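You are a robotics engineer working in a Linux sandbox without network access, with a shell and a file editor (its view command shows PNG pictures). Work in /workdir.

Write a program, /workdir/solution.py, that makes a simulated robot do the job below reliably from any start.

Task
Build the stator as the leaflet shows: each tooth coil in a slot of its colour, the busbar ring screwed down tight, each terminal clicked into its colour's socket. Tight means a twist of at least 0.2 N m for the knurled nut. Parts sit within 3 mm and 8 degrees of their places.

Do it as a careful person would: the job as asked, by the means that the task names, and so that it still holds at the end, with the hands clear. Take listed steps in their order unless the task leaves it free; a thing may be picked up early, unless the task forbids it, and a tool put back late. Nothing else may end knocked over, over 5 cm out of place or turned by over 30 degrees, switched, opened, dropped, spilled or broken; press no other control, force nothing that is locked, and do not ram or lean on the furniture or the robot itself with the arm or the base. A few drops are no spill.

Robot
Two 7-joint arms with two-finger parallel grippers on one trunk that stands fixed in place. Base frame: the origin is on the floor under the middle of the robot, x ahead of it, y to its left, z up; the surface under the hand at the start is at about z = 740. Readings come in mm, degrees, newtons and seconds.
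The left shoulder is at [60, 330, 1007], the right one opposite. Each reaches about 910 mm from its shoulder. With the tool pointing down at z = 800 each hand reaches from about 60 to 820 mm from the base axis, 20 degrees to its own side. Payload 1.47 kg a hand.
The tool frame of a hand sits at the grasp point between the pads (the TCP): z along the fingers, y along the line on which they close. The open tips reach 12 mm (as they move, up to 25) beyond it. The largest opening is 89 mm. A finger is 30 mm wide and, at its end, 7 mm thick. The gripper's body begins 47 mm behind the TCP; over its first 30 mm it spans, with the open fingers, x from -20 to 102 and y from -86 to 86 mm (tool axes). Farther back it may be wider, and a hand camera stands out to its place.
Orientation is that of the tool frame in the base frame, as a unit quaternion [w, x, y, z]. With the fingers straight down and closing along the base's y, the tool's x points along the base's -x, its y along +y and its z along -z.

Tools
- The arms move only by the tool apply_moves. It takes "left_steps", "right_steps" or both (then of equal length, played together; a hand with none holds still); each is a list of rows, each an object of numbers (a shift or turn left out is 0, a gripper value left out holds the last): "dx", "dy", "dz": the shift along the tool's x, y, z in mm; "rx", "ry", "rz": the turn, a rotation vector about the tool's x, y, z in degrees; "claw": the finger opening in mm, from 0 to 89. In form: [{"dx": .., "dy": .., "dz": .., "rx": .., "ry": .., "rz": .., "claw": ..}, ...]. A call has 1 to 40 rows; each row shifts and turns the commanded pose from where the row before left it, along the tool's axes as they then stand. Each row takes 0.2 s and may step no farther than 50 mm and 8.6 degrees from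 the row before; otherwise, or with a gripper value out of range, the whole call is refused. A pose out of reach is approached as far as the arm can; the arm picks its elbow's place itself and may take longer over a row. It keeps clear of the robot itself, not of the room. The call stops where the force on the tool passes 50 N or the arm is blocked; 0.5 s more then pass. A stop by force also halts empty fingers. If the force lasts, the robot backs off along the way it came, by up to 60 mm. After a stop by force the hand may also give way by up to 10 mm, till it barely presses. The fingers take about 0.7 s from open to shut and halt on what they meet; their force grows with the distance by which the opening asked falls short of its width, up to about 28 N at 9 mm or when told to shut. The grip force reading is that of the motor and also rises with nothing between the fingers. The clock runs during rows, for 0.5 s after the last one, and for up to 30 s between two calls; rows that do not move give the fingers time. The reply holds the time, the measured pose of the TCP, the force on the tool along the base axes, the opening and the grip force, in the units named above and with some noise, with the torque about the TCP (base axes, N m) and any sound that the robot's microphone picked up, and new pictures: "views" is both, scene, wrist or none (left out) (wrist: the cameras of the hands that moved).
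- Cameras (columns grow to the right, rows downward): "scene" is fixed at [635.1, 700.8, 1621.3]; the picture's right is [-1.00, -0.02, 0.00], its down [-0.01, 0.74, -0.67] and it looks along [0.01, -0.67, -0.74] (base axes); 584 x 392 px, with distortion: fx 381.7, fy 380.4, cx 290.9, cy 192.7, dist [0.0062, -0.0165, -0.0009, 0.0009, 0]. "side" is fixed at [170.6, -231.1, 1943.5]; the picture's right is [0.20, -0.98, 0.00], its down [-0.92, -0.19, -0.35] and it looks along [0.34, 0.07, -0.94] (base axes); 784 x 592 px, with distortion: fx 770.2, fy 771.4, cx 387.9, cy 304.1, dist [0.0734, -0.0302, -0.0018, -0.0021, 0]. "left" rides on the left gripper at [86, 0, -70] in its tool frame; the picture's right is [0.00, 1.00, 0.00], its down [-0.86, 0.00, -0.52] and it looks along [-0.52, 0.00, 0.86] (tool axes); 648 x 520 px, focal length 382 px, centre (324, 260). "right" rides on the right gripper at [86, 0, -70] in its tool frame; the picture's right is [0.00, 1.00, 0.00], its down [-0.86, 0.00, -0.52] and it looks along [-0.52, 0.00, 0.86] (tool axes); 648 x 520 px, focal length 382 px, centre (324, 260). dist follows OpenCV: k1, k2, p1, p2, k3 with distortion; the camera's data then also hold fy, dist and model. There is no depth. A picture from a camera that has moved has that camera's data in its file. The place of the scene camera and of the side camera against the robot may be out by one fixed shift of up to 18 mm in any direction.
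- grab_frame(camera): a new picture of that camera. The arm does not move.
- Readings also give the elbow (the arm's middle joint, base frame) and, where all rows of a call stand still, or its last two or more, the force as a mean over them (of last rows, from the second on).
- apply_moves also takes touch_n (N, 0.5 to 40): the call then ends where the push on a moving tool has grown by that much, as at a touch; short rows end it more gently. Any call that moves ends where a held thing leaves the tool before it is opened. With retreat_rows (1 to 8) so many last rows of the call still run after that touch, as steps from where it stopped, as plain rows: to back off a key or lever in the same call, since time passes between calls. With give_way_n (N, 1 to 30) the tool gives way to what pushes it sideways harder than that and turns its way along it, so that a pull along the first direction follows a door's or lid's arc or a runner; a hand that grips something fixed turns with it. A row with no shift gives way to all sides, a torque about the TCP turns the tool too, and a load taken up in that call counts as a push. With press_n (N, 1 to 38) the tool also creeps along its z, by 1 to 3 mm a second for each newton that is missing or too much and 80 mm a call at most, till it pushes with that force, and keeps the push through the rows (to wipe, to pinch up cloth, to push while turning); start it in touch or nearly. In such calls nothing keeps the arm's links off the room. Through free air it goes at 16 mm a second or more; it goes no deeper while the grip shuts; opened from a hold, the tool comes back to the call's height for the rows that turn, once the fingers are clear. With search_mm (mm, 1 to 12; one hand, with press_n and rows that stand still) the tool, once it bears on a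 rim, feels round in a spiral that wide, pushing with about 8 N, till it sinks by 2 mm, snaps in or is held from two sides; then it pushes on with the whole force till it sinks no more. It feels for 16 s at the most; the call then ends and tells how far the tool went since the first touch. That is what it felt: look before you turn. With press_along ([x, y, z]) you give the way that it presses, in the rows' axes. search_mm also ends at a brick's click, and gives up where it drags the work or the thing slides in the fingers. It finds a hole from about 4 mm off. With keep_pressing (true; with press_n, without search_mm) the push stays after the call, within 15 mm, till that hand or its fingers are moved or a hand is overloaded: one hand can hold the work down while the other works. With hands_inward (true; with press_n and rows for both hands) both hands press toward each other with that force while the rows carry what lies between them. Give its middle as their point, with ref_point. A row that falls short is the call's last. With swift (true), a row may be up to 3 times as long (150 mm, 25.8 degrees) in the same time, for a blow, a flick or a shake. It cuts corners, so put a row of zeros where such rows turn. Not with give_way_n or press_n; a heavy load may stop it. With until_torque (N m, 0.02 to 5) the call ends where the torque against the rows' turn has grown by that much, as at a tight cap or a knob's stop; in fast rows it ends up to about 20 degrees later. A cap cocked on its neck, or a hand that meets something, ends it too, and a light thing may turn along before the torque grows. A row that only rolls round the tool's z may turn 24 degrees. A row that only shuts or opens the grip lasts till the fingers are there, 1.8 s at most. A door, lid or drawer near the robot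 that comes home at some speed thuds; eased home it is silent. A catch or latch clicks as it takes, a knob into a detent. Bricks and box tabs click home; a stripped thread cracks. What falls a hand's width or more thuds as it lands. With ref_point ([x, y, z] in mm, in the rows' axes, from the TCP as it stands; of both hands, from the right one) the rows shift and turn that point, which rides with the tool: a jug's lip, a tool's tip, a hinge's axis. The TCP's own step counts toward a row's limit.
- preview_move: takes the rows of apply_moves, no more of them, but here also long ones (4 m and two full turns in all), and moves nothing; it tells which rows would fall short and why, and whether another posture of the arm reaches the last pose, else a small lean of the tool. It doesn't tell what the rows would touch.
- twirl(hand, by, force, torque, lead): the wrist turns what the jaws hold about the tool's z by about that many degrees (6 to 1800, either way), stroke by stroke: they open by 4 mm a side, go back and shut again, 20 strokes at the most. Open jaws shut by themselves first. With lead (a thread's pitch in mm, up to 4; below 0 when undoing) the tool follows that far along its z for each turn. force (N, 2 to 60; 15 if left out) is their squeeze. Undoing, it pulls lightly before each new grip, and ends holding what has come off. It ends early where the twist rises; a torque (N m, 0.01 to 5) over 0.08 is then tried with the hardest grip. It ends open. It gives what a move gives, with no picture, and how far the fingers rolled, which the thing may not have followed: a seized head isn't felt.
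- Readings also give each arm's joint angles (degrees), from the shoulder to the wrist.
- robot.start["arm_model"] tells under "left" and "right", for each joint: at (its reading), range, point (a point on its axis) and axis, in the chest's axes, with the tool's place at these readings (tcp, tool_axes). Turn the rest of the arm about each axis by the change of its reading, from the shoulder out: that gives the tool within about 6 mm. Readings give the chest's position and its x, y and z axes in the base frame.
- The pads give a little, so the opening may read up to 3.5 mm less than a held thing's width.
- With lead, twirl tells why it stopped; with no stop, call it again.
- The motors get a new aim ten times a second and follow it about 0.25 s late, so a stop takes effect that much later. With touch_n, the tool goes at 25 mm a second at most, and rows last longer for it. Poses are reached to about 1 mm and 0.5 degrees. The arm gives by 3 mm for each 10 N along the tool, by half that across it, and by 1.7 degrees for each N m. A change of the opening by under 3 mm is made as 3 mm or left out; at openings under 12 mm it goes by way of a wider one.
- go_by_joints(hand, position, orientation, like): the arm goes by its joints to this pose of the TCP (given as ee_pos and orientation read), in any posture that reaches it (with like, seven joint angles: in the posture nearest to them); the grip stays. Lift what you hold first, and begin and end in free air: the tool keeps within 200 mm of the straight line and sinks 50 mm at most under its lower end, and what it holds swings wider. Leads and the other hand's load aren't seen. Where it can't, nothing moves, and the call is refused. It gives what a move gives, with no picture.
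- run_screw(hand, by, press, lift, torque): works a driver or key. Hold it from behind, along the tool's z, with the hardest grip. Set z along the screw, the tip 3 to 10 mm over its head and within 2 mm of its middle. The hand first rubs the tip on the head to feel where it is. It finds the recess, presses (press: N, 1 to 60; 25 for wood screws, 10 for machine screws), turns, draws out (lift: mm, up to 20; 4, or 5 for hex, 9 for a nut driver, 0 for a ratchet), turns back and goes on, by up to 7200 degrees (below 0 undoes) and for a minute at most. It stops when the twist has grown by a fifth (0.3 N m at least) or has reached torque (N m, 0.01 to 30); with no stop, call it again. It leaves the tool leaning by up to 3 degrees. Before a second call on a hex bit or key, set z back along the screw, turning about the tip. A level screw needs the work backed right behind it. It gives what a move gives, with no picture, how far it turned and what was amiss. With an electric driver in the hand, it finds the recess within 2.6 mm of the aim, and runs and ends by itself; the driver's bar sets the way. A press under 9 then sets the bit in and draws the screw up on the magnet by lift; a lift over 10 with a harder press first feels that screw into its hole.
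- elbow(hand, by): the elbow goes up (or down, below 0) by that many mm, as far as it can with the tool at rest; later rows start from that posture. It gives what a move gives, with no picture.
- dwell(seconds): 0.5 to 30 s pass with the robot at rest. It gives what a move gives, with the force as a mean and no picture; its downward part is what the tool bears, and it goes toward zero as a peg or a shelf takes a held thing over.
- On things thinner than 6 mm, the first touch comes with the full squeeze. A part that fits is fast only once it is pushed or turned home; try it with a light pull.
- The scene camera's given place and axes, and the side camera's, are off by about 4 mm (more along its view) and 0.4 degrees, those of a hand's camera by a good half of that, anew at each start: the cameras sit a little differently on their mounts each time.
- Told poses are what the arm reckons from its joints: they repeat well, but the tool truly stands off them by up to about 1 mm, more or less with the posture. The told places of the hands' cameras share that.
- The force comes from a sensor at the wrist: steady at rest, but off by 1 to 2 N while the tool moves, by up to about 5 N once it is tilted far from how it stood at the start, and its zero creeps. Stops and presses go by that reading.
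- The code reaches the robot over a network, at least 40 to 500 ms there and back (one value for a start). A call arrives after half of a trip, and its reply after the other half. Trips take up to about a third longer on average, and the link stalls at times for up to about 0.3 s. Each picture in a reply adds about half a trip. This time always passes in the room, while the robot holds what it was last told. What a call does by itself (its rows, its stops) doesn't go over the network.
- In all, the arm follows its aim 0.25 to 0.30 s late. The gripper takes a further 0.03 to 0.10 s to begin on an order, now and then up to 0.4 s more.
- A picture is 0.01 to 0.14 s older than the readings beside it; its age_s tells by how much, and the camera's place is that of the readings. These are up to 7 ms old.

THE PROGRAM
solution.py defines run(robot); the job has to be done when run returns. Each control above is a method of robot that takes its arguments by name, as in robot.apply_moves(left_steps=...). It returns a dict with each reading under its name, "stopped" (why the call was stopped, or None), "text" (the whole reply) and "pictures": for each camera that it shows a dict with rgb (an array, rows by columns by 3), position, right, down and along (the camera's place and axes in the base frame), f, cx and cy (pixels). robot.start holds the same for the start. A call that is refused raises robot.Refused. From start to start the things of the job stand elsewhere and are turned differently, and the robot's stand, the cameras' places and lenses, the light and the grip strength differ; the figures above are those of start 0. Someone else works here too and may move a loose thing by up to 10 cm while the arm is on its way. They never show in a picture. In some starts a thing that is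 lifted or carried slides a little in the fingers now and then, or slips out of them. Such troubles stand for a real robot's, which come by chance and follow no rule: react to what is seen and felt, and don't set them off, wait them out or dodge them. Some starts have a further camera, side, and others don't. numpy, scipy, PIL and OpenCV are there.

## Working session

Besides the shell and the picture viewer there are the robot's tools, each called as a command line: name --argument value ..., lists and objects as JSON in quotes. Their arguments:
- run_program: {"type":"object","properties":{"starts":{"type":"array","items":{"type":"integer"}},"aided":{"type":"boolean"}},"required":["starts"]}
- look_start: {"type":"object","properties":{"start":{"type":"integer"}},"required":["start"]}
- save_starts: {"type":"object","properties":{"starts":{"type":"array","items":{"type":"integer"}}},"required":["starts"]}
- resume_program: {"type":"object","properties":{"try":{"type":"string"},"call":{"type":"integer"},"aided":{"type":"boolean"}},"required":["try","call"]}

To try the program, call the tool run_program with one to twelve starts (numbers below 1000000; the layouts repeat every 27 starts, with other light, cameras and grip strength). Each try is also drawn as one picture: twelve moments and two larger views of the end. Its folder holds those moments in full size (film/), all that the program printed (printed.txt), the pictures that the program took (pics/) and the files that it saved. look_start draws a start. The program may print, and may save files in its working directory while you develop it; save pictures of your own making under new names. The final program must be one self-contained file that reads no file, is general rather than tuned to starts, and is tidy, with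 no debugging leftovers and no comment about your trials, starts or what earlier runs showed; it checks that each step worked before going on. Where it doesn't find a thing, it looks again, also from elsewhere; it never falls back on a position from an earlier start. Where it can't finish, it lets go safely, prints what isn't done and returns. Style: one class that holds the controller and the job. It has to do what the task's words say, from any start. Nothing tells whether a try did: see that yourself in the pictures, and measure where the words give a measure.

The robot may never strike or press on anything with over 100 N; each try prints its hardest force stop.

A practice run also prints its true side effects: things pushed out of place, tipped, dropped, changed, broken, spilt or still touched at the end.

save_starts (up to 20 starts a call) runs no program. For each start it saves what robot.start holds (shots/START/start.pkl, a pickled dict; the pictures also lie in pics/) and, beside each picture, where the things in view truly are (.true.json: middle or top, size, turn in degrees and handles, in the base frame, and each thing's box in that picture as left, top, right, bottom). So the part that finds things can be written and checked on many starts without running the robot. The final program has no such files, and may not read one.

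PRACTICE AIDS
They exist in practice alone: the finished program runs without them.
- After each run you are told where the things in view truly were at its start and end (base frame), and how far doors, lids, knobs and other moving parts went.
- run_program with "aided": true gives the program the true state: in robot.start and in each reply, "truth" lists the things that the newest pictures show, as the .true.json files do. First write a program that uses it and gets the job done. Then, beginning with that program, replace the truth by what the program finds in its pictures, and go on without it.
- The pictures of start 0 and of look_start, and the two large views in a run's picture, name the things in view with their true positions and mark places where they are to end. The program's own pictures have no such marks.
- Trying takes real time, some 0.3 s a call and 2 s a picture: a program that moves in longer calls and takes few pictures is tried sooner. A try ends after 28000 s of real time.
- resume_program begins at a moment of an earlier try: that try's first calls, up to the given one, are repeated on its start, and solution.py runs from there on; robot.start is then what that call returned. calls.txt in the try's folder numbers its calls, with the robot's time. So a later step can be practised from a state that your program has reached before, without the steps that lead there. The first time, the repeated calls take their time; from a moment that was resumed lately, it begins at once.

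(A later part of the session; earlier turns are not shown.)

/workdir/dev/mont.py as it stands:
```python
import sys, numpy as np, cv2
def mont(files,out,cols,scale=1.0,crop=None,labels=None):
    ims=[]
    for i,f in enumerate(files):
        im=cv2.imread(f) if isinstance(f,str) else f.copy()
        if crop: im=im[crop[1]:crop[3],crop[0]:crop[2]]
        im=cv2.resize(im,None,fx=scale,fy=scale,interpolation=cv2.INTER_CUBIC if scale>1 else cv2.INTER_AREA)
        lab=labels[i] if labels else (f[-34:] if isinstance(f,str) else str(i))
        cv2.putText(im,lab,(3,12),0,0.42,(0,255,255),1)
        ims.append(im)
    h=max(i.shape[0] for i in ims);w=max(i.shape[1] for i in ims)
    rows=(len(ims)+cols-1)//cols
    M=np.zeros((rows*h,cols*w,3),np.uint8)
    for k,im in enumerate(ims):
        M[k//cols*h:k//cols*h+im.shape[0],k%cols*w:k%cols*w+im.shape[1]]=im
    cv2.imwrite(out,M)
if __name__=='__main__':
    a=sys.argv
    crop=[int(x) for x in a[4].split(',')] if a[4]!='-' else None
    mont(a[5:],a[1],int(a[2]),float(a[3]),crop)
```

```bash
cd /workdir; d=$(ls -d runs/* | tail -1); grep -v ^gj $d/printed.txt | cut -c1-400 | sed "s/; the commanded pose now.*//";  python3 dev/mont.py tmp/m.png 3 1 - $d/{nut,tpre,tup,thover,tside,tside2,tside3,tpress0,tpress1}.png
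```

```text
twirl [580.0, -10.1, 853.4] F [0.0, 0.0, 0.3] T [-0.01, 0.01, 0.02] w 38.1 0.1 t 273.2 ['fingers rolled: 498.0', 'strokes: 5', 'stopped: the twist at the wrist rose to the torque asked for']
[{'name': 'knurled nut', 'centre': [580.0, -10.0, 835.0], 'size': [26.0, 26.0, 14.0], 'yaw': 99.0, 'tilt': 0, 'foot_top_z': [828.0, 842.0]}, {'name': 'knurled nut', 'centre': [628.0, 241.0, 747.0], 'size': [26.0, 26.0, 14.0], 'yaw': 174.0, 'tilt': 0, 'foot_top_z': [740.0, 754.0]}]
twirl [580.1, -10.2, 853.3] F [0.0, 0.4, 0.3] T [-0.05, 0.01, 0.02] w 38.1 0.0 t 284.8 ['fingers rolled: 1.0', 'strokes: 2', 'stopped: the twist at the wrist rose to the torque asked for']
[{'name': 'knurled nut', 'centre': [580.0, -10.0, 835.0], 'size': [26.0, 26.0, 14.0], 'yaw': 99.0, 'tilt': 0, 'foot_top_z': [828.0, 842.0]}, {'name': 'knurled nut', 'centre': [628.0, 241.0, 747.0], 'size': [26.0, 26.0, 14.0], 'yaw': 174.0, 'tilt': 0, 'foot_top_z': [740.0, 754.0]}]
regrip [580.1, -10.2, 853.3] F [0.9, -0.1, 0.4] T [-0.02, 0.18, 0.07] w 25.3 28.2 t 285.8 []
until [580.1, -10.2, 853.3] F [-0.1, 0.5, 0.6] T [-0.04, -0.09, -0.08] w 25.3 27.4 t 286.8 ['stopped in row 2 (left hand): the torque grew by the amount asked; the commanded pose is now the measured one']
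[0.002, 0.816, -0.579, 0.003]
[{'name': 'knurled nut', 'centre': [580.0, -10.0, 835.0], 'size': [26.0, 26.0, 14.0], 'yaw': 99.0, 'tilt': 0, 'foot_top_z': [828.0, 842.0]}, {'name': 'knurled nut', 'centre': [628.0, 241.0, 747.0], 'size': [26.0, 26.0, 14.0], 'yaw': 174.0, 'tilt': 0, 'foot_top_z': [740.0, 754.0]}]
down [586.4, 353.5, 767.3] F [1.3, 1.8, 2.2] T [0.06, 0.17, -0.19] w 30.1 0.0 t 298.1 []
grip [586.5, 353.6, 767.4] F [1.2, 1.8, 2.4] T [0.07, 0.16, -0.18] w 14.7 27.7 t 299.2 []
[{'name': 'blue terminal', 'centre': [592.0, 329.0, 907.0], 'size': [15.0, 15.0, 34.0], 'yaw': -1.0, 'tilt': 90, 'foot_top_z': [900.0, 915.0]}]
[{'name': 'blue terminal', 'centre': [652.0, -132.0, 849.0], 'size': [15.0, 15.0, 34.0], 'yaw': 106.0, 'tilt': 1, 'foot_top_z': [832.0, 866.0]}]
in [647.0, -112.6, 871.0] F [1.2, 1.0, 1.3] T [-0.03, 0.17, -0.09] w 14.7 27.6 t 316.3 []
in [647.4, -112.7, 868.7] F [1.0, 0.9, 1.0] T [-0.03, 0.14, -0.08] w 14.7 27.9 t 317.4 []
in [647.6, -112.6, 867.3] F [1.3, 1.0, 1.5] T [-0.01, 0.18, -0.11] w 14.7 27.9 t 318.4 []
in [647.5, -112.5, 865.7] F [1.1, 1.0, 1.2] T [-0.02, 0.15, -0.08] w 14.7 28.3 t 319.4 []
in [647.4, -112.8, 863.3] F [1.0, 1.2, 1.6] T [-0.03, 0.16, -0.09] w 14.7 27.9 t 320.4 []
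in [647.6, -112.4, 861.3] F [1.3, 1.1, 1.6] T [-0.03, 0.19, -0.1] w 14.7 27.8 t 321.4 []
in [647.6, -112.2, 861.3] F [1.2, 0.8, 2.2] T [-0.03, 0.15, -0.07] w 14.7 28.0 t 323.0 ["stopped in row 2 (left hand): the force on the tool changed by as much as was asked
[{'name': 'blue terminal', 'centre': [652.0, -132.0, 837.0], 'size': [15.0, 15.0, 34.0], 'yaw': 106.0, 'tilt': 1, 'foot_top_z': [820.0, 854.0]}]
open [647.6, -112.3, 861.2] F [1.2, 1.0, 1.4] T [-0.03, 0.18, -0.09] w 21.6 0.1 t 325.2 []
[{'name': 'blue terminal', 'centre': [652.0, -132.0, 837.0], 'size': [15.0, 15.0, 34.0], 'yaw': 106.0, 'tilt': 0, 'foot_top_z': [820.0, 853.0]}]
press3 [652.5, -131.8, 878.3] F [-0.2, 0.2, 0.7] T [-0.04, 0.0, 0.01] w 0.0 21.9 t 343.8 ["stopped in row 13 (right hand): the force on the tool changed by as much as was asked
press6 [652.7, -131.5, 878.4] F [-0.2, 0.1, 0.8] T [-0.04, 0.03, 0.01] w 0.0 21.7 t 345.7 ["stopped in row 6 (right hand): the force on the tool changed by as much as was asked
press6 [652.7, -131.5, 878.4] F [-0.1, -0.4, 0.6] T [0.03, 0.04, 0.01] w 0.0 22.0 t 347.5 ["stopped in row 6 (right hand): the force on the tool changed by as much as was asked
press6 [652.8, -131.6, 878.4] F [-0.1, 0.2, 0.5] T [-0.06, 0.05, 0.0] w 0.0 21.8 t 349.3 ["stopped in row 6 (right hand): the force on the tool changed by as much as was asked
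press6 [652.7, -131.7, 878.3] F [-0.2, 0.0, 0.5] T [0.01, 0.01, 0.01] w 0.0 22.1 t 351.2 ["stopped in row 6 (right hand): the force on the tool changed by as much as was asked
[{'name': 'blue terminal', 'centre': [652.0, -131.0, 837.0], 'size': [15.0, 15.0, 34.0], 'yaw': 106.0, 'tilt': 0, 'foot_top_z': [820.0, 853.0]}]
```

View /workdir/tmp/m.png

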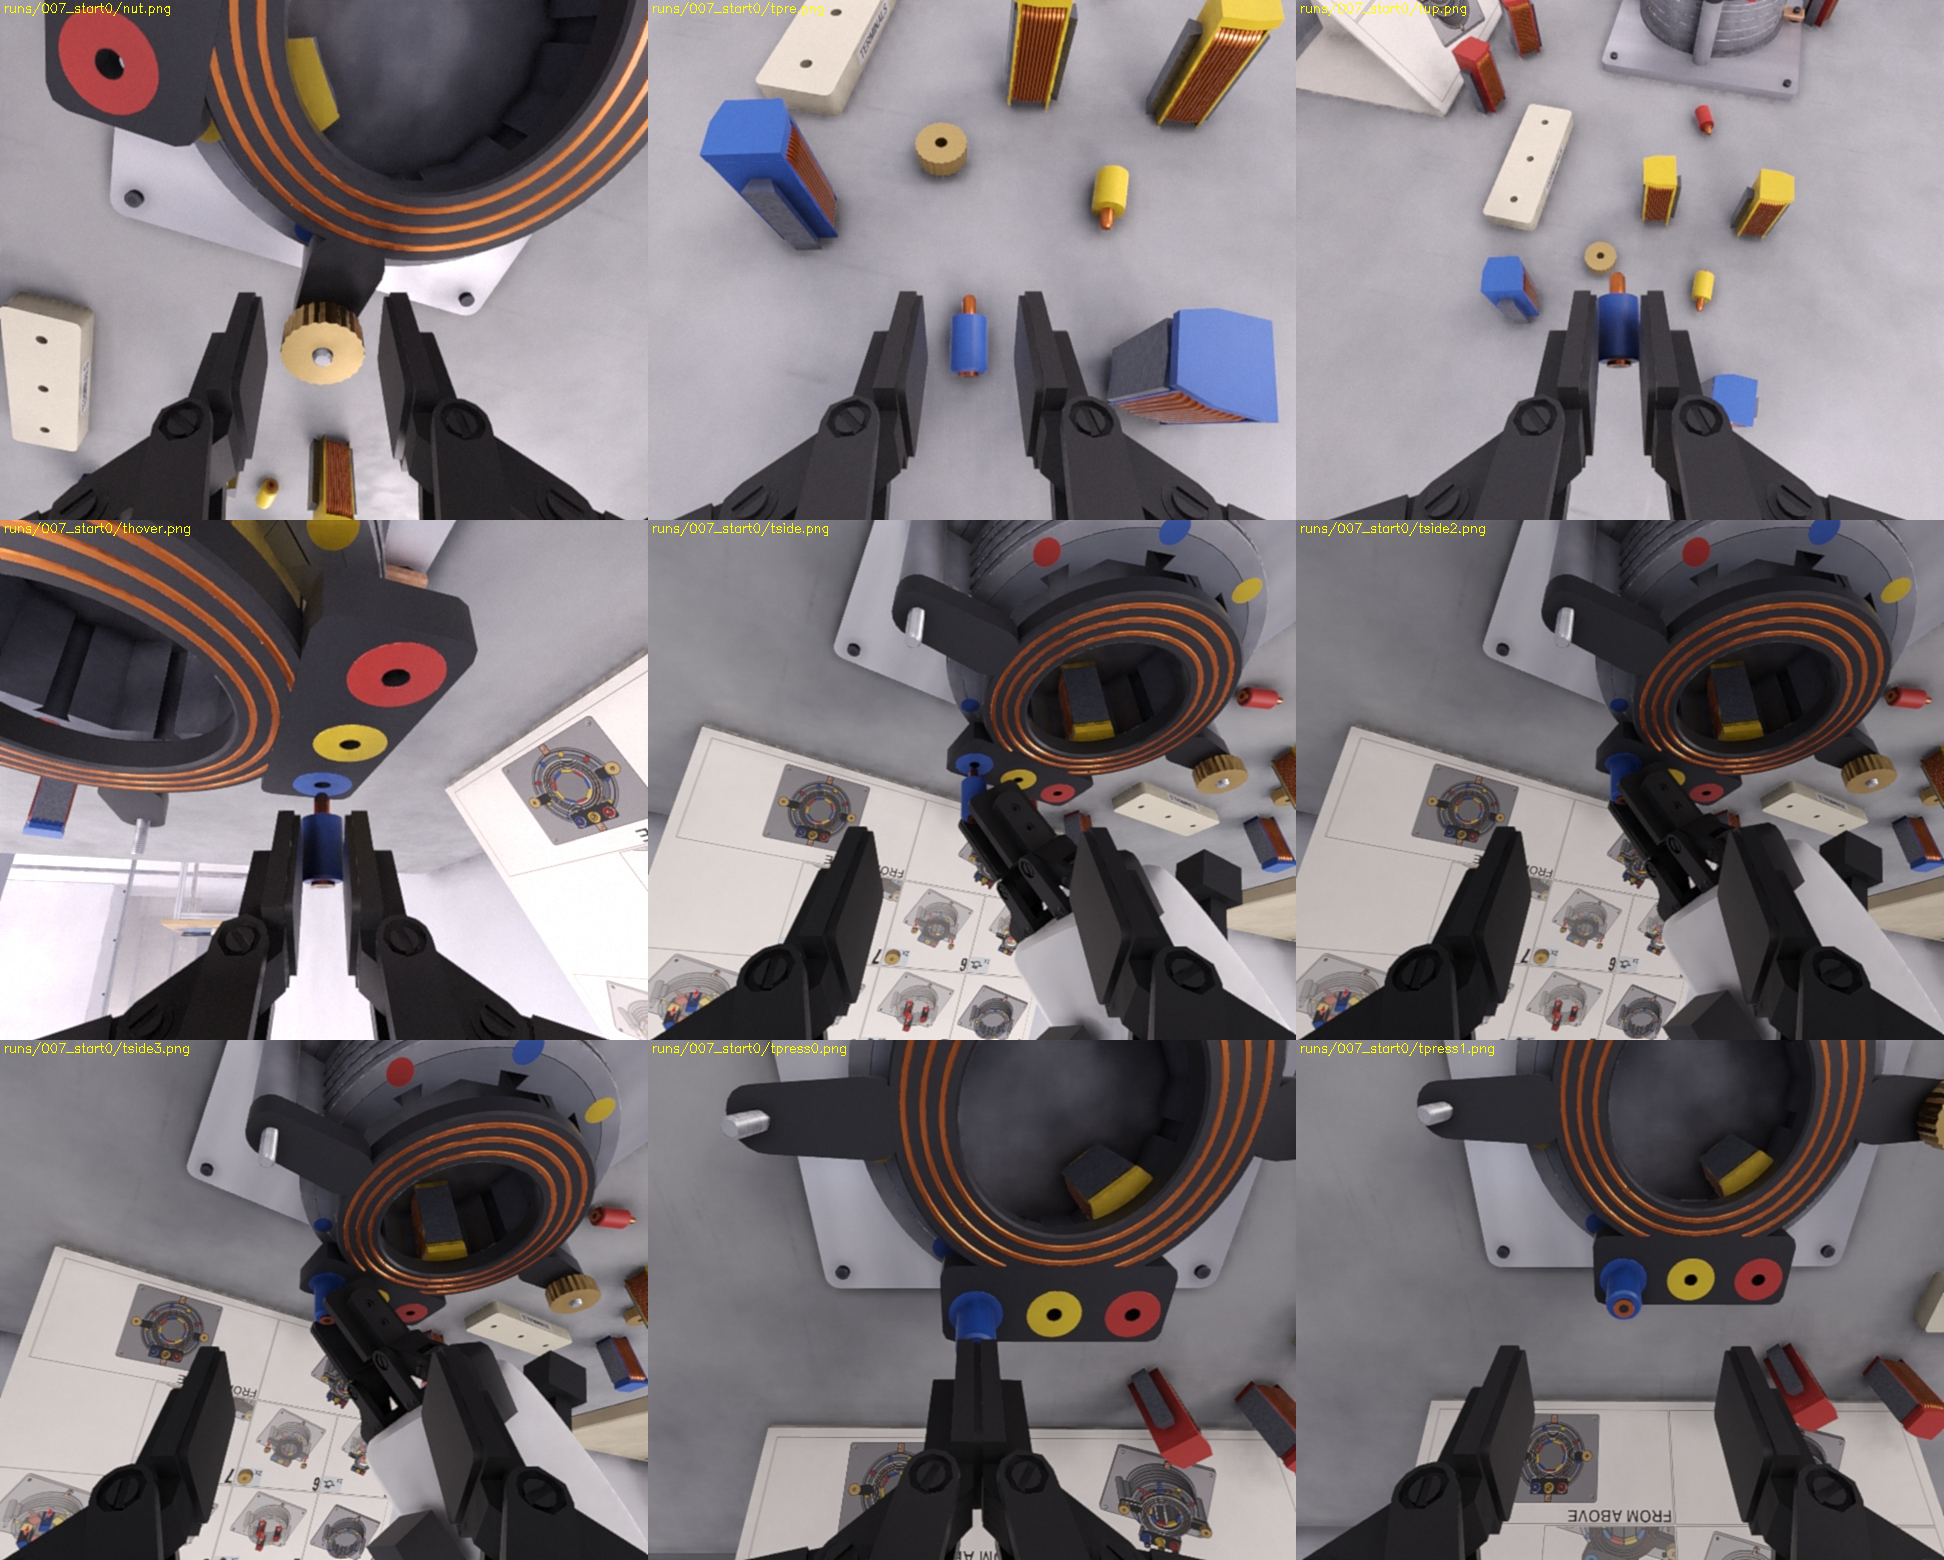

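```bash
cd /workdir; ls; ls runs; cat dev/lib.py; cat solution.py
```

```text
dev
pics
runs
shots
solution.py
start0
tmp
003_start0
004_start0
005_start0
006_start0
007_start0
import numpy as np, cv2, pickle, time
from scipy.spatial.transform import Rotation as Rot
def quatR(q): return Rot.from_quat([q[1],q[2],q[3],q[0]]).as_matrix()
def Rq(R):
    q=Rot.from_matrix(R).as_quat(); return [float(q[3]),float(q[0]),float(q[1]),float(q[2])]
DOWN=np.diag([-1.,1.,-1.])
def rz(a): return Rot.from_euler('z',a,degrees=True).as_matrix()
def ry(a): return Rot.from_euler('y',a,degrees=True).as_matrix()
def rx(a): return Rot.from_euler('x',a,degrees=True).as_matrix()
CAMP=np.array([86.,0,-70]); CAMA=np.array([-0.518,0,0.8554])
class B:
    def __init__(s,robot):
        s.r=robot; s.last=robot.start; s.n=0; s.shots=[]
    def pose(s,h): return np.array(s.last[h+'_ee_pos']),quatR(s.last[h+'_orientation'])
    def rows(s,p0,R0,p,R,claw=None,step=45,ang=8):
        rv=Rot.from_matrix(R0.T@R).as_rotvec(degrees=True)
        n=int(max(1,np.ceil(np.linalg.norm(p-p0)/step),np.ceil(np.linalg.norm(rv)/ang)))
        rows=[];Rc=R0
        for i in range(n):
            d=Rc.T@(p-p0)/n
            row=dict(dx=d[0],dy=d[1],dz=d[2],rx=rv[0]/n,ry=rv[1]/n,rz=rv[2]/n)
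            row={k:float(v) for k,v in row.items()}
            if claw is not None: row['claw']=claw
            rows.append(row); Rc=Rc@Rot.from_rotvec(rv/n,degrees=True).as_matrix()
        return rows
    def go(s,h,p,R=None,claw=None,step=45,ang=8,**kw):
        p0,R0=s.pose(h)
        if R is None: R=R0
        p=np.array(p,float)
        rows=s.rows(p0,R0,p,R,claw,step,ang)
        for i in range(0,len(rows),40):
            s.last=s.r.apply_moves(**{h+'_steps':rows[i:i+40]},**kw)
        p1,R1=s.pose(h)
        print('go',h,np.round(p,1),'err',np.round(p1-p,1),np.round(Rot.from_matrix(R.T@R1).as_rotvec(degrees=True),2),'stop',s.last['stopped'],'q',s.last[h+'_joint angles'],'F',s.last[h+'_force'],'w',s.last[h+'_grip_width'],'t',s.last['time'])
        return s.last
    def shot(s,h,name):
        r=s.last=s.r.apply_moves(**{h+'_steps':[{'dx':0},{'dx':0}]},views='wrist')
        pic=r['pictures'][h]
        cv2.imwrite(name+'.png',pic['rgb'][...,::-1])
        d=dict(pic); d['reply']={k:v for k,v in r.items() if k not in('pictures','truth')}
        pickle.dump(d,open(name+'.pkl','wb'))
        return pic
    def lookat(s,h,target,R,dist,name):
        p=np.array(target,float)-R@(CAMP+CAMA*dist)
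        s.go(h,p,R); s.shot(h,name)
def tool(yaw,pitch=0,roll=0): return rz(yaw)@np.diag([1.,-1,-1])@ry(pitch)@rx(roll)
class Kin:
    def __init__(s,start,h):
        m=start['arm_model'][h]
        C=np.array(start['chest axes']).T; c=np.array(start['chest position'])
        s.at=np.array(m['at']); s.lim=np.array(m['range'])
        s.pt=np.array(m['point'])@C.T+c; s.ax=np.array(m['axis'])@C.T
        s.ax/=np.linalg.norm(s.ax,axis=1)[:,None]
        s.p=C@np.array(m['tcp'])+c; s.R=Rot.from_matrix(C@np.array(m['tool_axes']).T).as_matrix()
    def fk(s,q):
        R=np.eye(3);t=np.zeros(3);P=[];A=[]
        Rs=Rot.from_rotvec(s.ax*np.radians(np.array(q)-s.at)[:,None]).as_matrix()
        for i in range(7):
            P.append(R@s.pt[i]+t);A.append(R@s.ax[i])
            t=t+R@(s.pt[i]-Rs[i]@s.pt[i]);R=R@Rs[i]
        return R@s.p+t,R@s.R,np.array(P),np.array(A)
    def ik(s,p,R,q0,n=60):
        q=np.array(q0,float)
        for i in range(n):
            pp,RR,P,A=s.fk(q)
            e=np.r_[p-pp,200*Rot.from_matrix(R@RR.T).as_rotvec()]
            J=np.r_[np.cross(A,pp-P).T,200*A.T]
            Ji=J.T@np.linalg.inv(J@J.T+25*np.eye(6))
            z=np.zeros(7); z[2]=-np.radians(q[2])*0.5
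            dq=np.degrees(Ji@e+(np.eye(7)-Ji@J)@z)
            dq*=min(1,20/np.abs(dq).max())
            q=np.clip(q+dq,s.lim[:,0]+3,s.lim[:,1]-3)
            if np.abs(dq).max()<0.02: break
        return q,np.linalg.norm(e)
def gj(b,h,p,R):
    k=Kin(b.r.start,h); p=np.array(p,float)
    best=None
    for q7 in(-120,0,120):
        az=np.degrees(np.arctan2(p[1]-k.pt[0][1],p[0]-k.pt[0][0]))*k.ax[0][2]
        q,e=k.ik(p,R,[az,20,0,90,0,70,q7])
        if best is None or e<best[1]-0.5: best=(q,e)
    q,e=best
    try:
        b.last=b.r.go_by_joints(hand=h,position=[float(x) for x in p],orientation=Rq(R),like=[float(x) for x in q])
    except b.r.Refused as ex:
        print('REFUSED',ex,q,e); return False
    p1,R1=b.pose(h)
    print('gj',h,np.round(p,1),'ike',round(e,1),np.round(q),'err',np.round(p1-p,1),np.round(Rot.from_matrix(R.T@R1).as_rotvec(degrees=True),2),'stop',b.last['stopped'],'q',b.last[h+'_joint angles'],'t',b.last['time'])
    return True
def look(b,h,target,R,dist,name,up=0):
    p=np.array(target,float)-R@(CAMP+CAMA*dist)
    if gj(b,h,p+[0,0,up],R):
        if up: b.go(h,p,R)
        b.shot(h,name)
        if up: b.go(h,p+[0,0,up],R)
def step(b,h,d,still=0,claw=None,**kw):
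    p0,R0=b.pose(h); t=R0.T@np.array(d,float)
    row=dict(dx=float(t[0]),dy=float(t[1]),dz=float(t[2]))
    if claw is not None: row['claw']=claw
    b.last=b.r.apply_moves(**{h+'_steps':[row]+[{'dx':0}]*still},**kw)
    return b.pose(h)[0]-p0
def servo(b,h,p,R,tol=0.15,n=6,verbose=False):
    p=np.array(p,float);o=[]
    for i in range(n):
        p0,R0=b.pose(h);e=np.linalg.norm(p-p0);a=np.linalg.norm(Rot.from_matrix(R.T@R0).as_rotvec(degrees=True));o.append((round(e,2),round(a,2)))
        if e<tol and a<0.2: break
        b.last=b.r.apply_moves(**{h+'_steps':b.rows(p0,R0,p,R)})
    if verbose: print('servo',np.array(o).tolist())
def show(b,h,tag=''):
    l=b.last;print(tag,l[h+'_ee_pos'],'F',l[h+'_force'],'T',l[h+'_torque'],'w',l[h+'_grip_width'],l[h+'_grip_force'],'t',l['time'],l['stopped'],[x for x in l['text'].split('\n') if not x.startswith(('left_','right_','chest','time','left j','right j'))])
class C(B):
    """with commanded pose tracking"""
    def __init__(s,robot):
        B.__init__(s,robot); s.cmd={h:s.pose(h) for h in('left','right')}
    def j(s,h,p,R):
        if gj(s,h,p,R): s.cmd[h]=(np.array(p,float),R)
    def m(s,h,p=None,R=None,claw=None,step=30,tag=None,**kw):
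        p0,R0=s.cmd[h]
        p=p0 if p is None else np.array(p,float); R=R0 if R is None else R
        s.last=s.r.apply_moves(**{h+'_steps':s.rows(p0,R0,p,R,claw,step)},**kw)
        if s.last['stopped'] and np.linalg.norm(p-p0)>0:
            u=(p-p0)/np.linalg.norm(p-p0); s.cmd[h]=(p0+u*((s.pose(h)[0]-p0)@u),R)
        else: s.cmd[h]=(p,R)
        if tag: s.show(h,tag)
    def d(s,h,d,**kw): s.m(h,s.cmd[h][0]+d,**kw)
    def sync(s,h): s.cmd[h]=s.pose(h)
    def show(s,h,tag):
        l=s.last;print(tag,l[h+'_ee_pos'],'F',l[h+'_force'],'T',l[h+'_torque'],'w',l[h+'_grip_width'],l[h+'_grip_force'],'t',l['time'],[x[:200] for x in l['text'].split('\n') if not x.startswith(('left_','right_','chest','time','left j','right j'))])
    def truth(s,name):
        return [t for t in s.last.get('truth',[]) if name in t['name']]
def tip(w): return 12+np.sqrt(55**2-(w/2-8.93)**2)-42.04
def U(a): return np.array([np.cos(np.radians(a)),np.sin(np.radians(a)),0])
Z=np.array([0,0,1.])
def T(R,p):
    M=np.eye(4);M[:3,:3]=R;M[:3,3]=p;return M
import sys,pickle
sys.path.insert(0,'/workdir/dev')
from lib import *
def run(robot):
    if 'arm_model' not in robot.start:
        print('no arm model'); robot.start['arm_model']=pickle.load(open('/workdir/shots/0/start.pkl','rb'))['arm_model']
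    b=C(robot);H=np.array([580.5,-100.2,0]);h='left'
    s=H+[0,90,0]
    b.m(h,s+Z*880,claw=38);b.m(h,s+Z*(830+24.7),tool(30))
    b.last=robot.twirl(hand=h,by=1080,force=15,torque=0.3,lead=1.0);b.show(h,'twirl');b.sync(h);print(b.truth('nut'))
    b.last=robot.twirl(hand=h,by=90,force=15,torque=0.3,lead=1.0);b.show(h,'twirl');b.sync(h);print(b.truth('nut'))
    b.m(h,claw=0,tag='regrip')
    b.last=robot.apply_moves(left_steps=[{'rz':1.0}]*12,until_torque=0.25);b.show(h,'until');b.sync(h);print(b.last['left_orientation'])
    b.m(h,claw=38);b.shot(h,'nut');print(b.truth('nut'))
    b.d(h,Z*100)
    al=55;top=np.array([592,330,747.5])-17*U(-77)
    R=tool(-77,al);A=top+5*U(-77)-6.3*Z;p=A-R@[-15,0,24.9]
    b.j(h,p+Z*80,R);b.m(h,claw=30);b.m(h,p+Z*25);b.shot(h,'tpre');b.m(h,p,step=5,touch_n=5,tag='down');b.m(h,claw=0,tag='grip');b.shot(h,'tgrip');b.d(h,Z*160);b.shot(h,'tup');print(b.truth('blue term'))
    G=np.linalg.inv(T(tool(-77,90),top))@T(R,p)
    M=T(tool(105),H+[72,-32,828+23.5])@G;p=M[:3,3];R=M[:3,:3]
    b.j(h,p+Z*70,R);b.m(h,p+Z*15);b.shot(h,'thover');print(b.truth('blue term'))
    look(b,'right',H+[72,-32,840],tool(-150,-25),220,'tside');b.sync('right')
    for i in range(8): 
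        b.d(h,-2*Z,step=1,touch_n=4,tag='in')
        if b.last['stopped']: break
    b.shot('right','tside2');print(b.truth('blue term'))
    b.m(h,claw=22,tag='open');b.shot('right','tside3');print(b.truth('blue term'))
    b.d(h,Z*100);b.j(h,[450,350,1000],tool(120))
    h='right';s=H+[72,-32,0]
    b.j(h,s+Z*920,tool(180));b.m(h,claw=0);b.m(h,s+Z*(828+23.5+24.5+12));b.shot(h,'tpress0')
    for f in (3,6,6,6,6):
        b.d(h,-14*Z,step=1,touch_n=f,tag=f'press{f}')
    b.d(h,Z*40);b.m(h,claw=60);b.shot(h,'tpress1');print(b.truth('blue term'))
```

```bash
cd /workdir; cat dev/vis.py; cat dev/ba.py; cat dev/colstat.py; cat dev/mont.py; tail -20 runs/007_start0/calls.txt; tail -40 runs/007_start0/printed.txt
```

```text
from lib import *
from scipy.optimize import least_squares
def load(f):
    d=pickle.load(open(f,'rb'));r=d['reply']
    h=min(('left','right'),key=lambda h:abs(np.linalg.norm(d['position']-r[h+'_ee_pos'])-111))
    d['h']=h;d['tp']=np.array(r[h+'_ee_pos']);d['tR']=quatR(r[h+'_orientation'])
    d['Rc']=Rot.from_matrix(np.array([d['right'],d['down'],d['along']]).T).as_matrix();d['pc']=np.array(d['position'])
    return d
def proj(P,Rc,pc,f=382.2,c=(324,260)):
    X=(np.atleast_2d(P)-pc)@Rc
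    return X[:,:2]/X[:,2:]*f+c
def back(uv,Rc,pc,z,f=382.2,c=(324,260)):
    uv=np.atleast_2d(uv);d=np.c_[(uv-c)/f,np.ones(len(uv))]@Rc.T
    return pc+d*((z-pc[2])/d[:,2])[:,None]
def chroma(rgb):
    a=rgb.astype(np.float32);r,g,b=a[...,0],a[...,1],a[...,2]
    return {'red':r-np.maximum(g,b),'yellow':np.minimum(r,g)-b,'blue':b-np.maximum(r,g)*0.5-np.minimum(r,g)*0.5}
from vis import *
import glob
V=[load(f) for f in sorted(glob.glob('../runs/004_start0/house*.pkl'))+['../runs/004_start0/slot0.pkl','../runs/004_start0/slot1.pkl']]
cols=['red','yellow','blue']*3
def dots(x): 
    a=np.radians(x[3]+40*np.arange(9));return np.c_[x[0]+x[4]*np.cos(a),x[1]+x[4]*np.sin(a),np.full(9,x[2])]
x0=np.array([581,-101,802,0,70.4]);np.set_printoptions(suppress=True,linewidth=200)
obs=[]
for vi,v in enumerate(V):
    C=chroma(v['rgb']);uv=proj(dots(x0),v['Rc'],v['pc'])
    for k in range(9):
        m=(C[cols[k]]>35).astype(np.uint8);n,l,st,cen=cv2.connectedComponentsWithStats(m)
        d=np.linalg.norm(cen-uv[k],axis=1);d[0]=1e9;d[(st[:,4]<60)|(st[:,4]>2500)]=1e9;j=d.argmin()
        if d[j]<12:
            mm=cv2.dilate((l==j).astype(np.uint8),np.ones((5,5)))>0
            c=C[cols[k]];hi=np.median(c[l==j]);lo=np.median(c[(cv2.dilate(mm.astype(np.uint8),np.ones((3,3)))>0)&~mm])
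            w=np.clip((c-lo)/(hi-lo),0,1)*mm;w=np.clip((w-.2)/.6,0,1);yy,xx=np.mgrid[:520,:648]
            if st[j,1]>2: obs.append((vi,k,(w*xx).sum()/w.sum(),(w*yy).sum()/w.sum(),w.sum()))
obs=np.array(obs);print(len(obs))
M0=np.array([[0,1,0],[-0.8562,0,-0.5167],[-0.5167,0,0.8562]]).T;M0=Rot.from_matrix(M0).as_matrix()
def cam(v,x,mode):
    dR=Rot.from_rotvec(x[8:11],degrees=True).as_matrix()
    if mode=='told': return v['Rc']@dR,v['pc']+v['Rc']@M0.T@x[5:8]
    return v['tR']@M0@dR,v['tp']+v['tR']@(np.array([85.6,0,-69.8])+x[5:8])
def res(x,mode,ff):
    P=dots(x);r=[]
    for vi,v in enumerate(V):
        o=obs[obs[:,0]==vi];R,p=cam(v,x,mode);r.append(proj(P[o[:,1].astype(int)],R,p,382.2+x[11]*ff,(323.5,259.5))-o[:,2:4])
    return np.r_[np.concatenate(r).ravel(),x[11]*1e-3]
for mode in('told','tcp'):
  for ff in(0,1):
    s=least_squares(res,np.r_[x0,np.zeros(7)],args=(mode,ff),loss='soft_l1',f_scale=.3)
    r=s.fun[:-1].reshape(-1,2);print(mode,np.round(s.x,2),np.median(np.abs(r)),r.std())
    if ff==0: X=s.x; print([np.round(r[obs[:,0]==i].mean(0),2) for i in range(len(V))]);print([np.round(r[obs[:,0]==i].std(),2) for i in range(len(V))])
# rectified top view
v=V[8];R,p=cam(v,X,'tcp')
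for n,v,z in(('a',V[8],X[2]),('b',V[1],X[2])):
    R,p=cam(v,X,'tcp')
    g=np.mgrid[-900:900,-900:900]/10.
    P=np.c_[X[0]-g[0].ravel(),X[1]-g[1].ravel(),np.full(g[0].size,z)]
    uv=proj(P,R,p,382.2,(323.5,259.5)).reshape(1800,1800,2).astype(np.float32)
    cv2.imwrite(f'../tmp/top_{n}.png',cv2.remap(v['rgb'][...,::-1],uv[...,0],uv[...,1],cv2.INTER_CUBIC))
from vis import *
import json
def balance(rgb):
    a=rgb.astype(np.float32);s=a[::4,::4].reshape(-1,3);mx=s.max(1);mn=s.min(1)
    g=s[(mx>70)&(mx<235)&(mx-mn<0.25*mx)];m=np.median(g/g.mean(1,keepdims=True),0)
    return a/m,m,np.median(g)
for s in range(0,29):
    st=pickle.load(open(f'../shots/{s}/start.pkl','rb'))
    for h in('left',):
        d=st['pictures'][h];a,m,lv=balance(d['rgb']);hsv=cv2.cvtColor(cv2.GaussianBlur(a,(0,0),.8)/255,cv2.COLOR_RGB2HSV)
        Rc=np.array([d['right'],d['down'],d['along']]).T;o={}
        for t in json.load(open(f'../shots/{s}/pics/000_{h}.true.json'))['things']:
            if 'coil' in t['name'] or 'nut' in t['name']:
                P=np.array([*t['centre'][:2],t['foot_top_z'][1]])+([8,0,0] if 'nut' in t['name'] else 0);u=proj(P,Rc,d['position'])[0].round().astype(int)
                if 5<u[0]<640 and 5<u[1]<310: x=hsv[u[1],u[0]];o[t['name'][:3]]=f'{(x[0]+60)%360-60:.0f}/{x[1]:.2f}/{x[2]*255/lv:.2f}'
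        print(s,m.round(2),round(lv),dict(sorted(o.items())))
import sys, numpy as np, cv2
def mont(files,out,cols,scale=1.0,crop=None,labels=None):
    ims=[]
    for i,f in enumerate(files):
        im=cv2.imread(f) if isinstance(f,str) else f.copy()
        if crop: im=im[crop[1]:crop[3],crop[0]:crop[2]]
        im=cv2.resize(im,None,fx=scale,fy=scale,interpolation=cv2.INTER_CUBIC if scale>1 else cv2.INTER_AREA)
        lab=labels[i] if labels else (f[-34:] if isinstance(f,str) else str(i))
        cv2.putText(im,lab,(3,12),0,0.42,(0,255,255),1)
        ims.append(im)
    h=max(i.shape[0] for i in ims);w=max(i.shape[1] for i in ims)
    rows=(len(ims)+cols-1)//cols
    M=np.zeros((rows*h,cols*w,3),np.uint8)
    for k,im in enumerate(ims):
        M[k//cols*h:k//cols*h+im.shape[0],k%cols*w:k%cols*w+im.shape[1]]=im
    cv2.imwrite(out,M)
if __name__=='__main__':
    a=sys.argv
    crop=[int(x) for x in a[4].split(',')] if a[4]!='-' else None
    mont(a[5:],a[1],int(a[2]),float(a[3]),crop)
84 320.4 s apply_moves
85 321.4 s apply_moves
86 323.0 s apply_moves
87 324.1 s apply_moves
88 325.2 s apply_moves
89 326.2 s apply_moves
90 327.7 s apply_moves
91 329.7 s go_by_joints
92 336.7 s go_by_joints
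93 338.4 s apply_moves
94 339.4 s apply_moves
95 340.4 s apply_moves
96 343.8 s apply_moves
97 345.7 s apply_moves
98 347.5 s apply_moves
99 349.3 s apply_moves
100 351.2 s apply_moves
101 352.2 s apply_moves
102 353.4 s apply_moves
103 354.5 s apply_moves
twirl [580.0, -10.1, 853.4] F [0.0, 0.0, 0.3] T [-0.01, 0.01, 0.02] w 38.1 0.1 t 273.2 ['fingers rolled: 498.0', 'strokes: 5', 'stopped: the twist at the wrist rose to the torque asked for']
[{'name': 'knurled nut', 'centre': [580.0, -10.0, 835.0], 'size': [26.0, 26.0, 14.0], 'yaw': 99.0, 'tilt': 0, 'foot_top_z': [828.0, 842.0]}, {'name': 'knurled nut', 'centre': [628.0, 241.0, 747.0], 'size': [26.0, 26.0, 14.0], 'yaw': 174.0, 'tilt': 0, 'foot_top_z': [740.0, 754.0]}]
twirl [580.1, -10.2, 853.3] F [0.0, 0.4, 0.3] T [-0.05, 0.01, 0.02] w 38.1 0.0 t 284.8 ['fingers rolled: 1.0', 'strokes: 2', 'stopped: the twist at the wrist rose to the torque asked for']
[{'name': 'knurled nut', 'centre': [580.0, -10.0, 835.0], 'size': [26.0, 26.0, 14.0], 'yaw': 99.0, 'tilt': 0, 'foot_top_z': [828.0, 842.0]}, {'name': 'knurled nut', 'centre': [628.0, 241.0, 747.0], 'size': [26.0, 26.0, 14.0], 'yaw': 174.0, 'tilt': 0, 'foot_top_z': [740.0, 754.0]}]
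regrip [580.1, -10.2, 853.3] F [0.9, -0.1, 0.4] T [-0.02, 0.18, 0.07] w 25.3 28.2 t 285.8 []
until [580.1, -10.2, 853.3] F [-0.1, 0.5, 0.6] T [-0.04, -0.09, -0.08] w 25.3 27.4 t 286.8 ['stopped in row 2 (left hand): the torque grew by the amount asked; the commanded pose is now the measured one']
[0.002, 0.816, -0.579, 0.003]
[{'name': 'knurled nut', 'centre': [580.0, -10.0, 835.0], 'size': [26.0, 26.0, 14.0], 'yaw': 99.0, 'tilt': 0, 'foot_top_z': [828.0, 842.0]}, {'name': 'knurled nut', 'centre': [628.0, 241.0, 747.0], 'size': [26.0, 26.0, 14.0], 'yaw': 174.0, 'tilt': 0, 'foot_top_z': [740.0, 754.0]}]
gj left [586.6 353.2 847.8] ike 0.0 [ -22.   29.    0.  110.   59.   70. -136.] err [-0.1  0.6 -0.6] [ 0.07  0.09 -0.15] stop None q [-23.2, 28.7, 1.1, 109.9, 59.1, 69.6, -135.6] t 293.2
down [586.4, 353.5, 767.3] F [1.3, 1.8, 2.2] T [0.06, 0.17, -0.19] w 30.1 0.0 t 298.1 []
grip [586.5, 353.6, 767.4] F [1.2, 1.8, 2.4] T [0.07, 0.16, -0.18] w 14.7 27.7 t 299.2 []
[{'name': 'blue terminal', 'centre': [592.0, 329.0, 907.0], 'size': [15.0, 15.0, 34.0], 'yaw': -1.0, 'tilt': 90, 'foot_top_z': [900.0, 915.0]}]
gj left [ 647.3 -112.6  928.3] ike 0.0 [ 32.  39.  -0.  79.  36.  41. 114.] err [ 0.6  0.5 -0.3] [-0.04 -0.19 -0.07] stop None q [32.5, 38.6, -0.5, 79.2, 37.1, 41.1, 113.4] t 309.3
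[{'name': 'blue terminal', 'centre': [652.0, -132.0, 849.0], 'size': [15.0, 15.0, 34.0], 'yaw': 106.0, 'tilt': 1, 'foot_top_z': [832.0, 866.0]}]
gj right [ 587.3 -169.8  935.3] ike 0.0 [ 16.   4.  -0. 127.  14.  25. 155.] err [ 0.8  0.5 -0.8] [-0.07  0.23 -0.02] stop None q [8.2, 4.1, 7.8, 126.9, 12.5, 25.4, 155.7] t 313.4
in [647.0, -112.6, 871.0] F [1.2, 1.0, 1.3] T [-0.03, 0.17, -0.09] w 14.7 27.6 t 316.3 []
in [647.4, -112.7, 868.7] F [1.0, 0.9, 1.0] T [-0.03, 0.14, -0.08] w 14.7 27.9 t 317.4 []
in [647.6, -112.6, 867.3] F [1.3, 1.0, 1.5] T [-0.01, 0.18, -0.11] w 14.7 27.9 t 318.4 []
in [647.5, -112.5, 865.7] F [1.1, 1.0, 1.2] T [-0.02, 0.15, -0.08] w 14.7 28.3 t 319.4 []
in [647.4, -112.8, 863.3] F [1.0, 1.2, 1.6] T [-0.03, 0.16, -0.09] w 14.7 27.9 t 320.4 []
in [647.6, -112.4, 861.3] F [1.3, 1.1, 1.6] T [-0.03, 0.19, -0.1] w 14.7 27.8 t 321.4 []
in [647.6, -112.2, 861.3] F [1.2, 0.8, 2.2] T [-0.03, 0.15, -0.07] w 14.7 28.0 t 323.0 ["stopped in row 2 (left hand): the force on the tool changed by as much as was asked; the commanded pose now lies on the row's line, as far along as the tool got"]
[{'name': 'blue terminal', 'centre': [652.0, -132.0, 837.0], 'size': [15.0, 15.0, 34.0], 'yaw': 106.0, 'tilt': 1, 'foot_top_z': [820.0, 854.0]}]
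open [647.6, -112.3, 861.2] F [1.2, 1.0, 1.4] T [-0.03, 0.18, -0.09] w 21.6 0.1 t 325.2 []
[{'name': 'blue terminal', 'centre': [652.0, -132.0, 837.0], 'size': [15.0, 15.0, 34.0], 'yaw': 106.0, 'tilt': 0, 'foot_top_z': [820.0, 853.0]}]
gj left [ 450.  350. 1000.] ike 0.0 [ -3. -16.  -0. 128.  -0.  68. 117.] err [-0.1  0.   0.2] [-0.1   0.06  0.26] stop None q [-3.7, -16.5, 0.7, 128.4, 0.2, 68.0, 116.7] t 329.7
gj right [ 652.5 -132.2  920. ] ike 0.0 [  18.   33.    0.   80.   -0.   68. -162.] err [-0.2 -0.3  0. ] [-0.11 -0.11  0.23] stop None q [17.9, 32.5, 0.7, 80.0, -0.4, 67.4, -161.2] t 336.7
press3 [652.5, -131.8, 878.3] F [-0.2, 0.2, 0.7] T [-0.04, 0.0, 0.01] w 0.0 21.9 t 343.8 ["stopped in row 13 (right hand): the force on the tool changed by as much as was asked; the commanded pose now lies on the row's line, as far along as the tool got"]
press6 [652.7, -131.5, 878.4] F [-0.2, 0.1, 0.8] T [-0.04, 0.03, 0.01] w 0.0 21.7 t 345.7 ["stopped in row 6 (right hand): the force on the tool changed by as much as was asked; the commanded pose now lies on the row's line, as far along as the tool got"]
press6 [652.7, -131.5, 878.4] F [-0.1, -0.4, 0.6] T [0.03, 0.04, 0.01] w 0.0 22.0 t 347.5 ["stopped in row 6 (right hand): the force on the tool changed by as much as was asked; the commanded pose now lies on the row's line, as far along as the tool got"]
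press6 [652.8, -131.6, 878.4] F [-0.1, 0.2, 0.5] T [-0.06, 0.05, 0.0] w 0.0 21.8 t 349.3 ["stopped in row 6 (right hand): the force on the tool changed by as much as was asked; the commanded pose now lies on the row's line, as far along as the tool got"]
press6 [652.7, -131.7, 878.3] F [-0.2, 0.0, 0.5] T [0.01, 0.01, 0.01] w 0.0 22.1 t 351.2 ["stopped in row 6 (right hand): the force on the tool changed by as much as was asked; the commanded pose now lies on the row's line, as far along as the tool got"]
[{'name': 'blue terminal', 'centre': [652.0, -131.0, 837.0], 'size': [15.0, 15.0, 34.0], 'yaw': 106.0, 'tilt': 0, 'foot_top_z': [820.0, 853.0]}]
```

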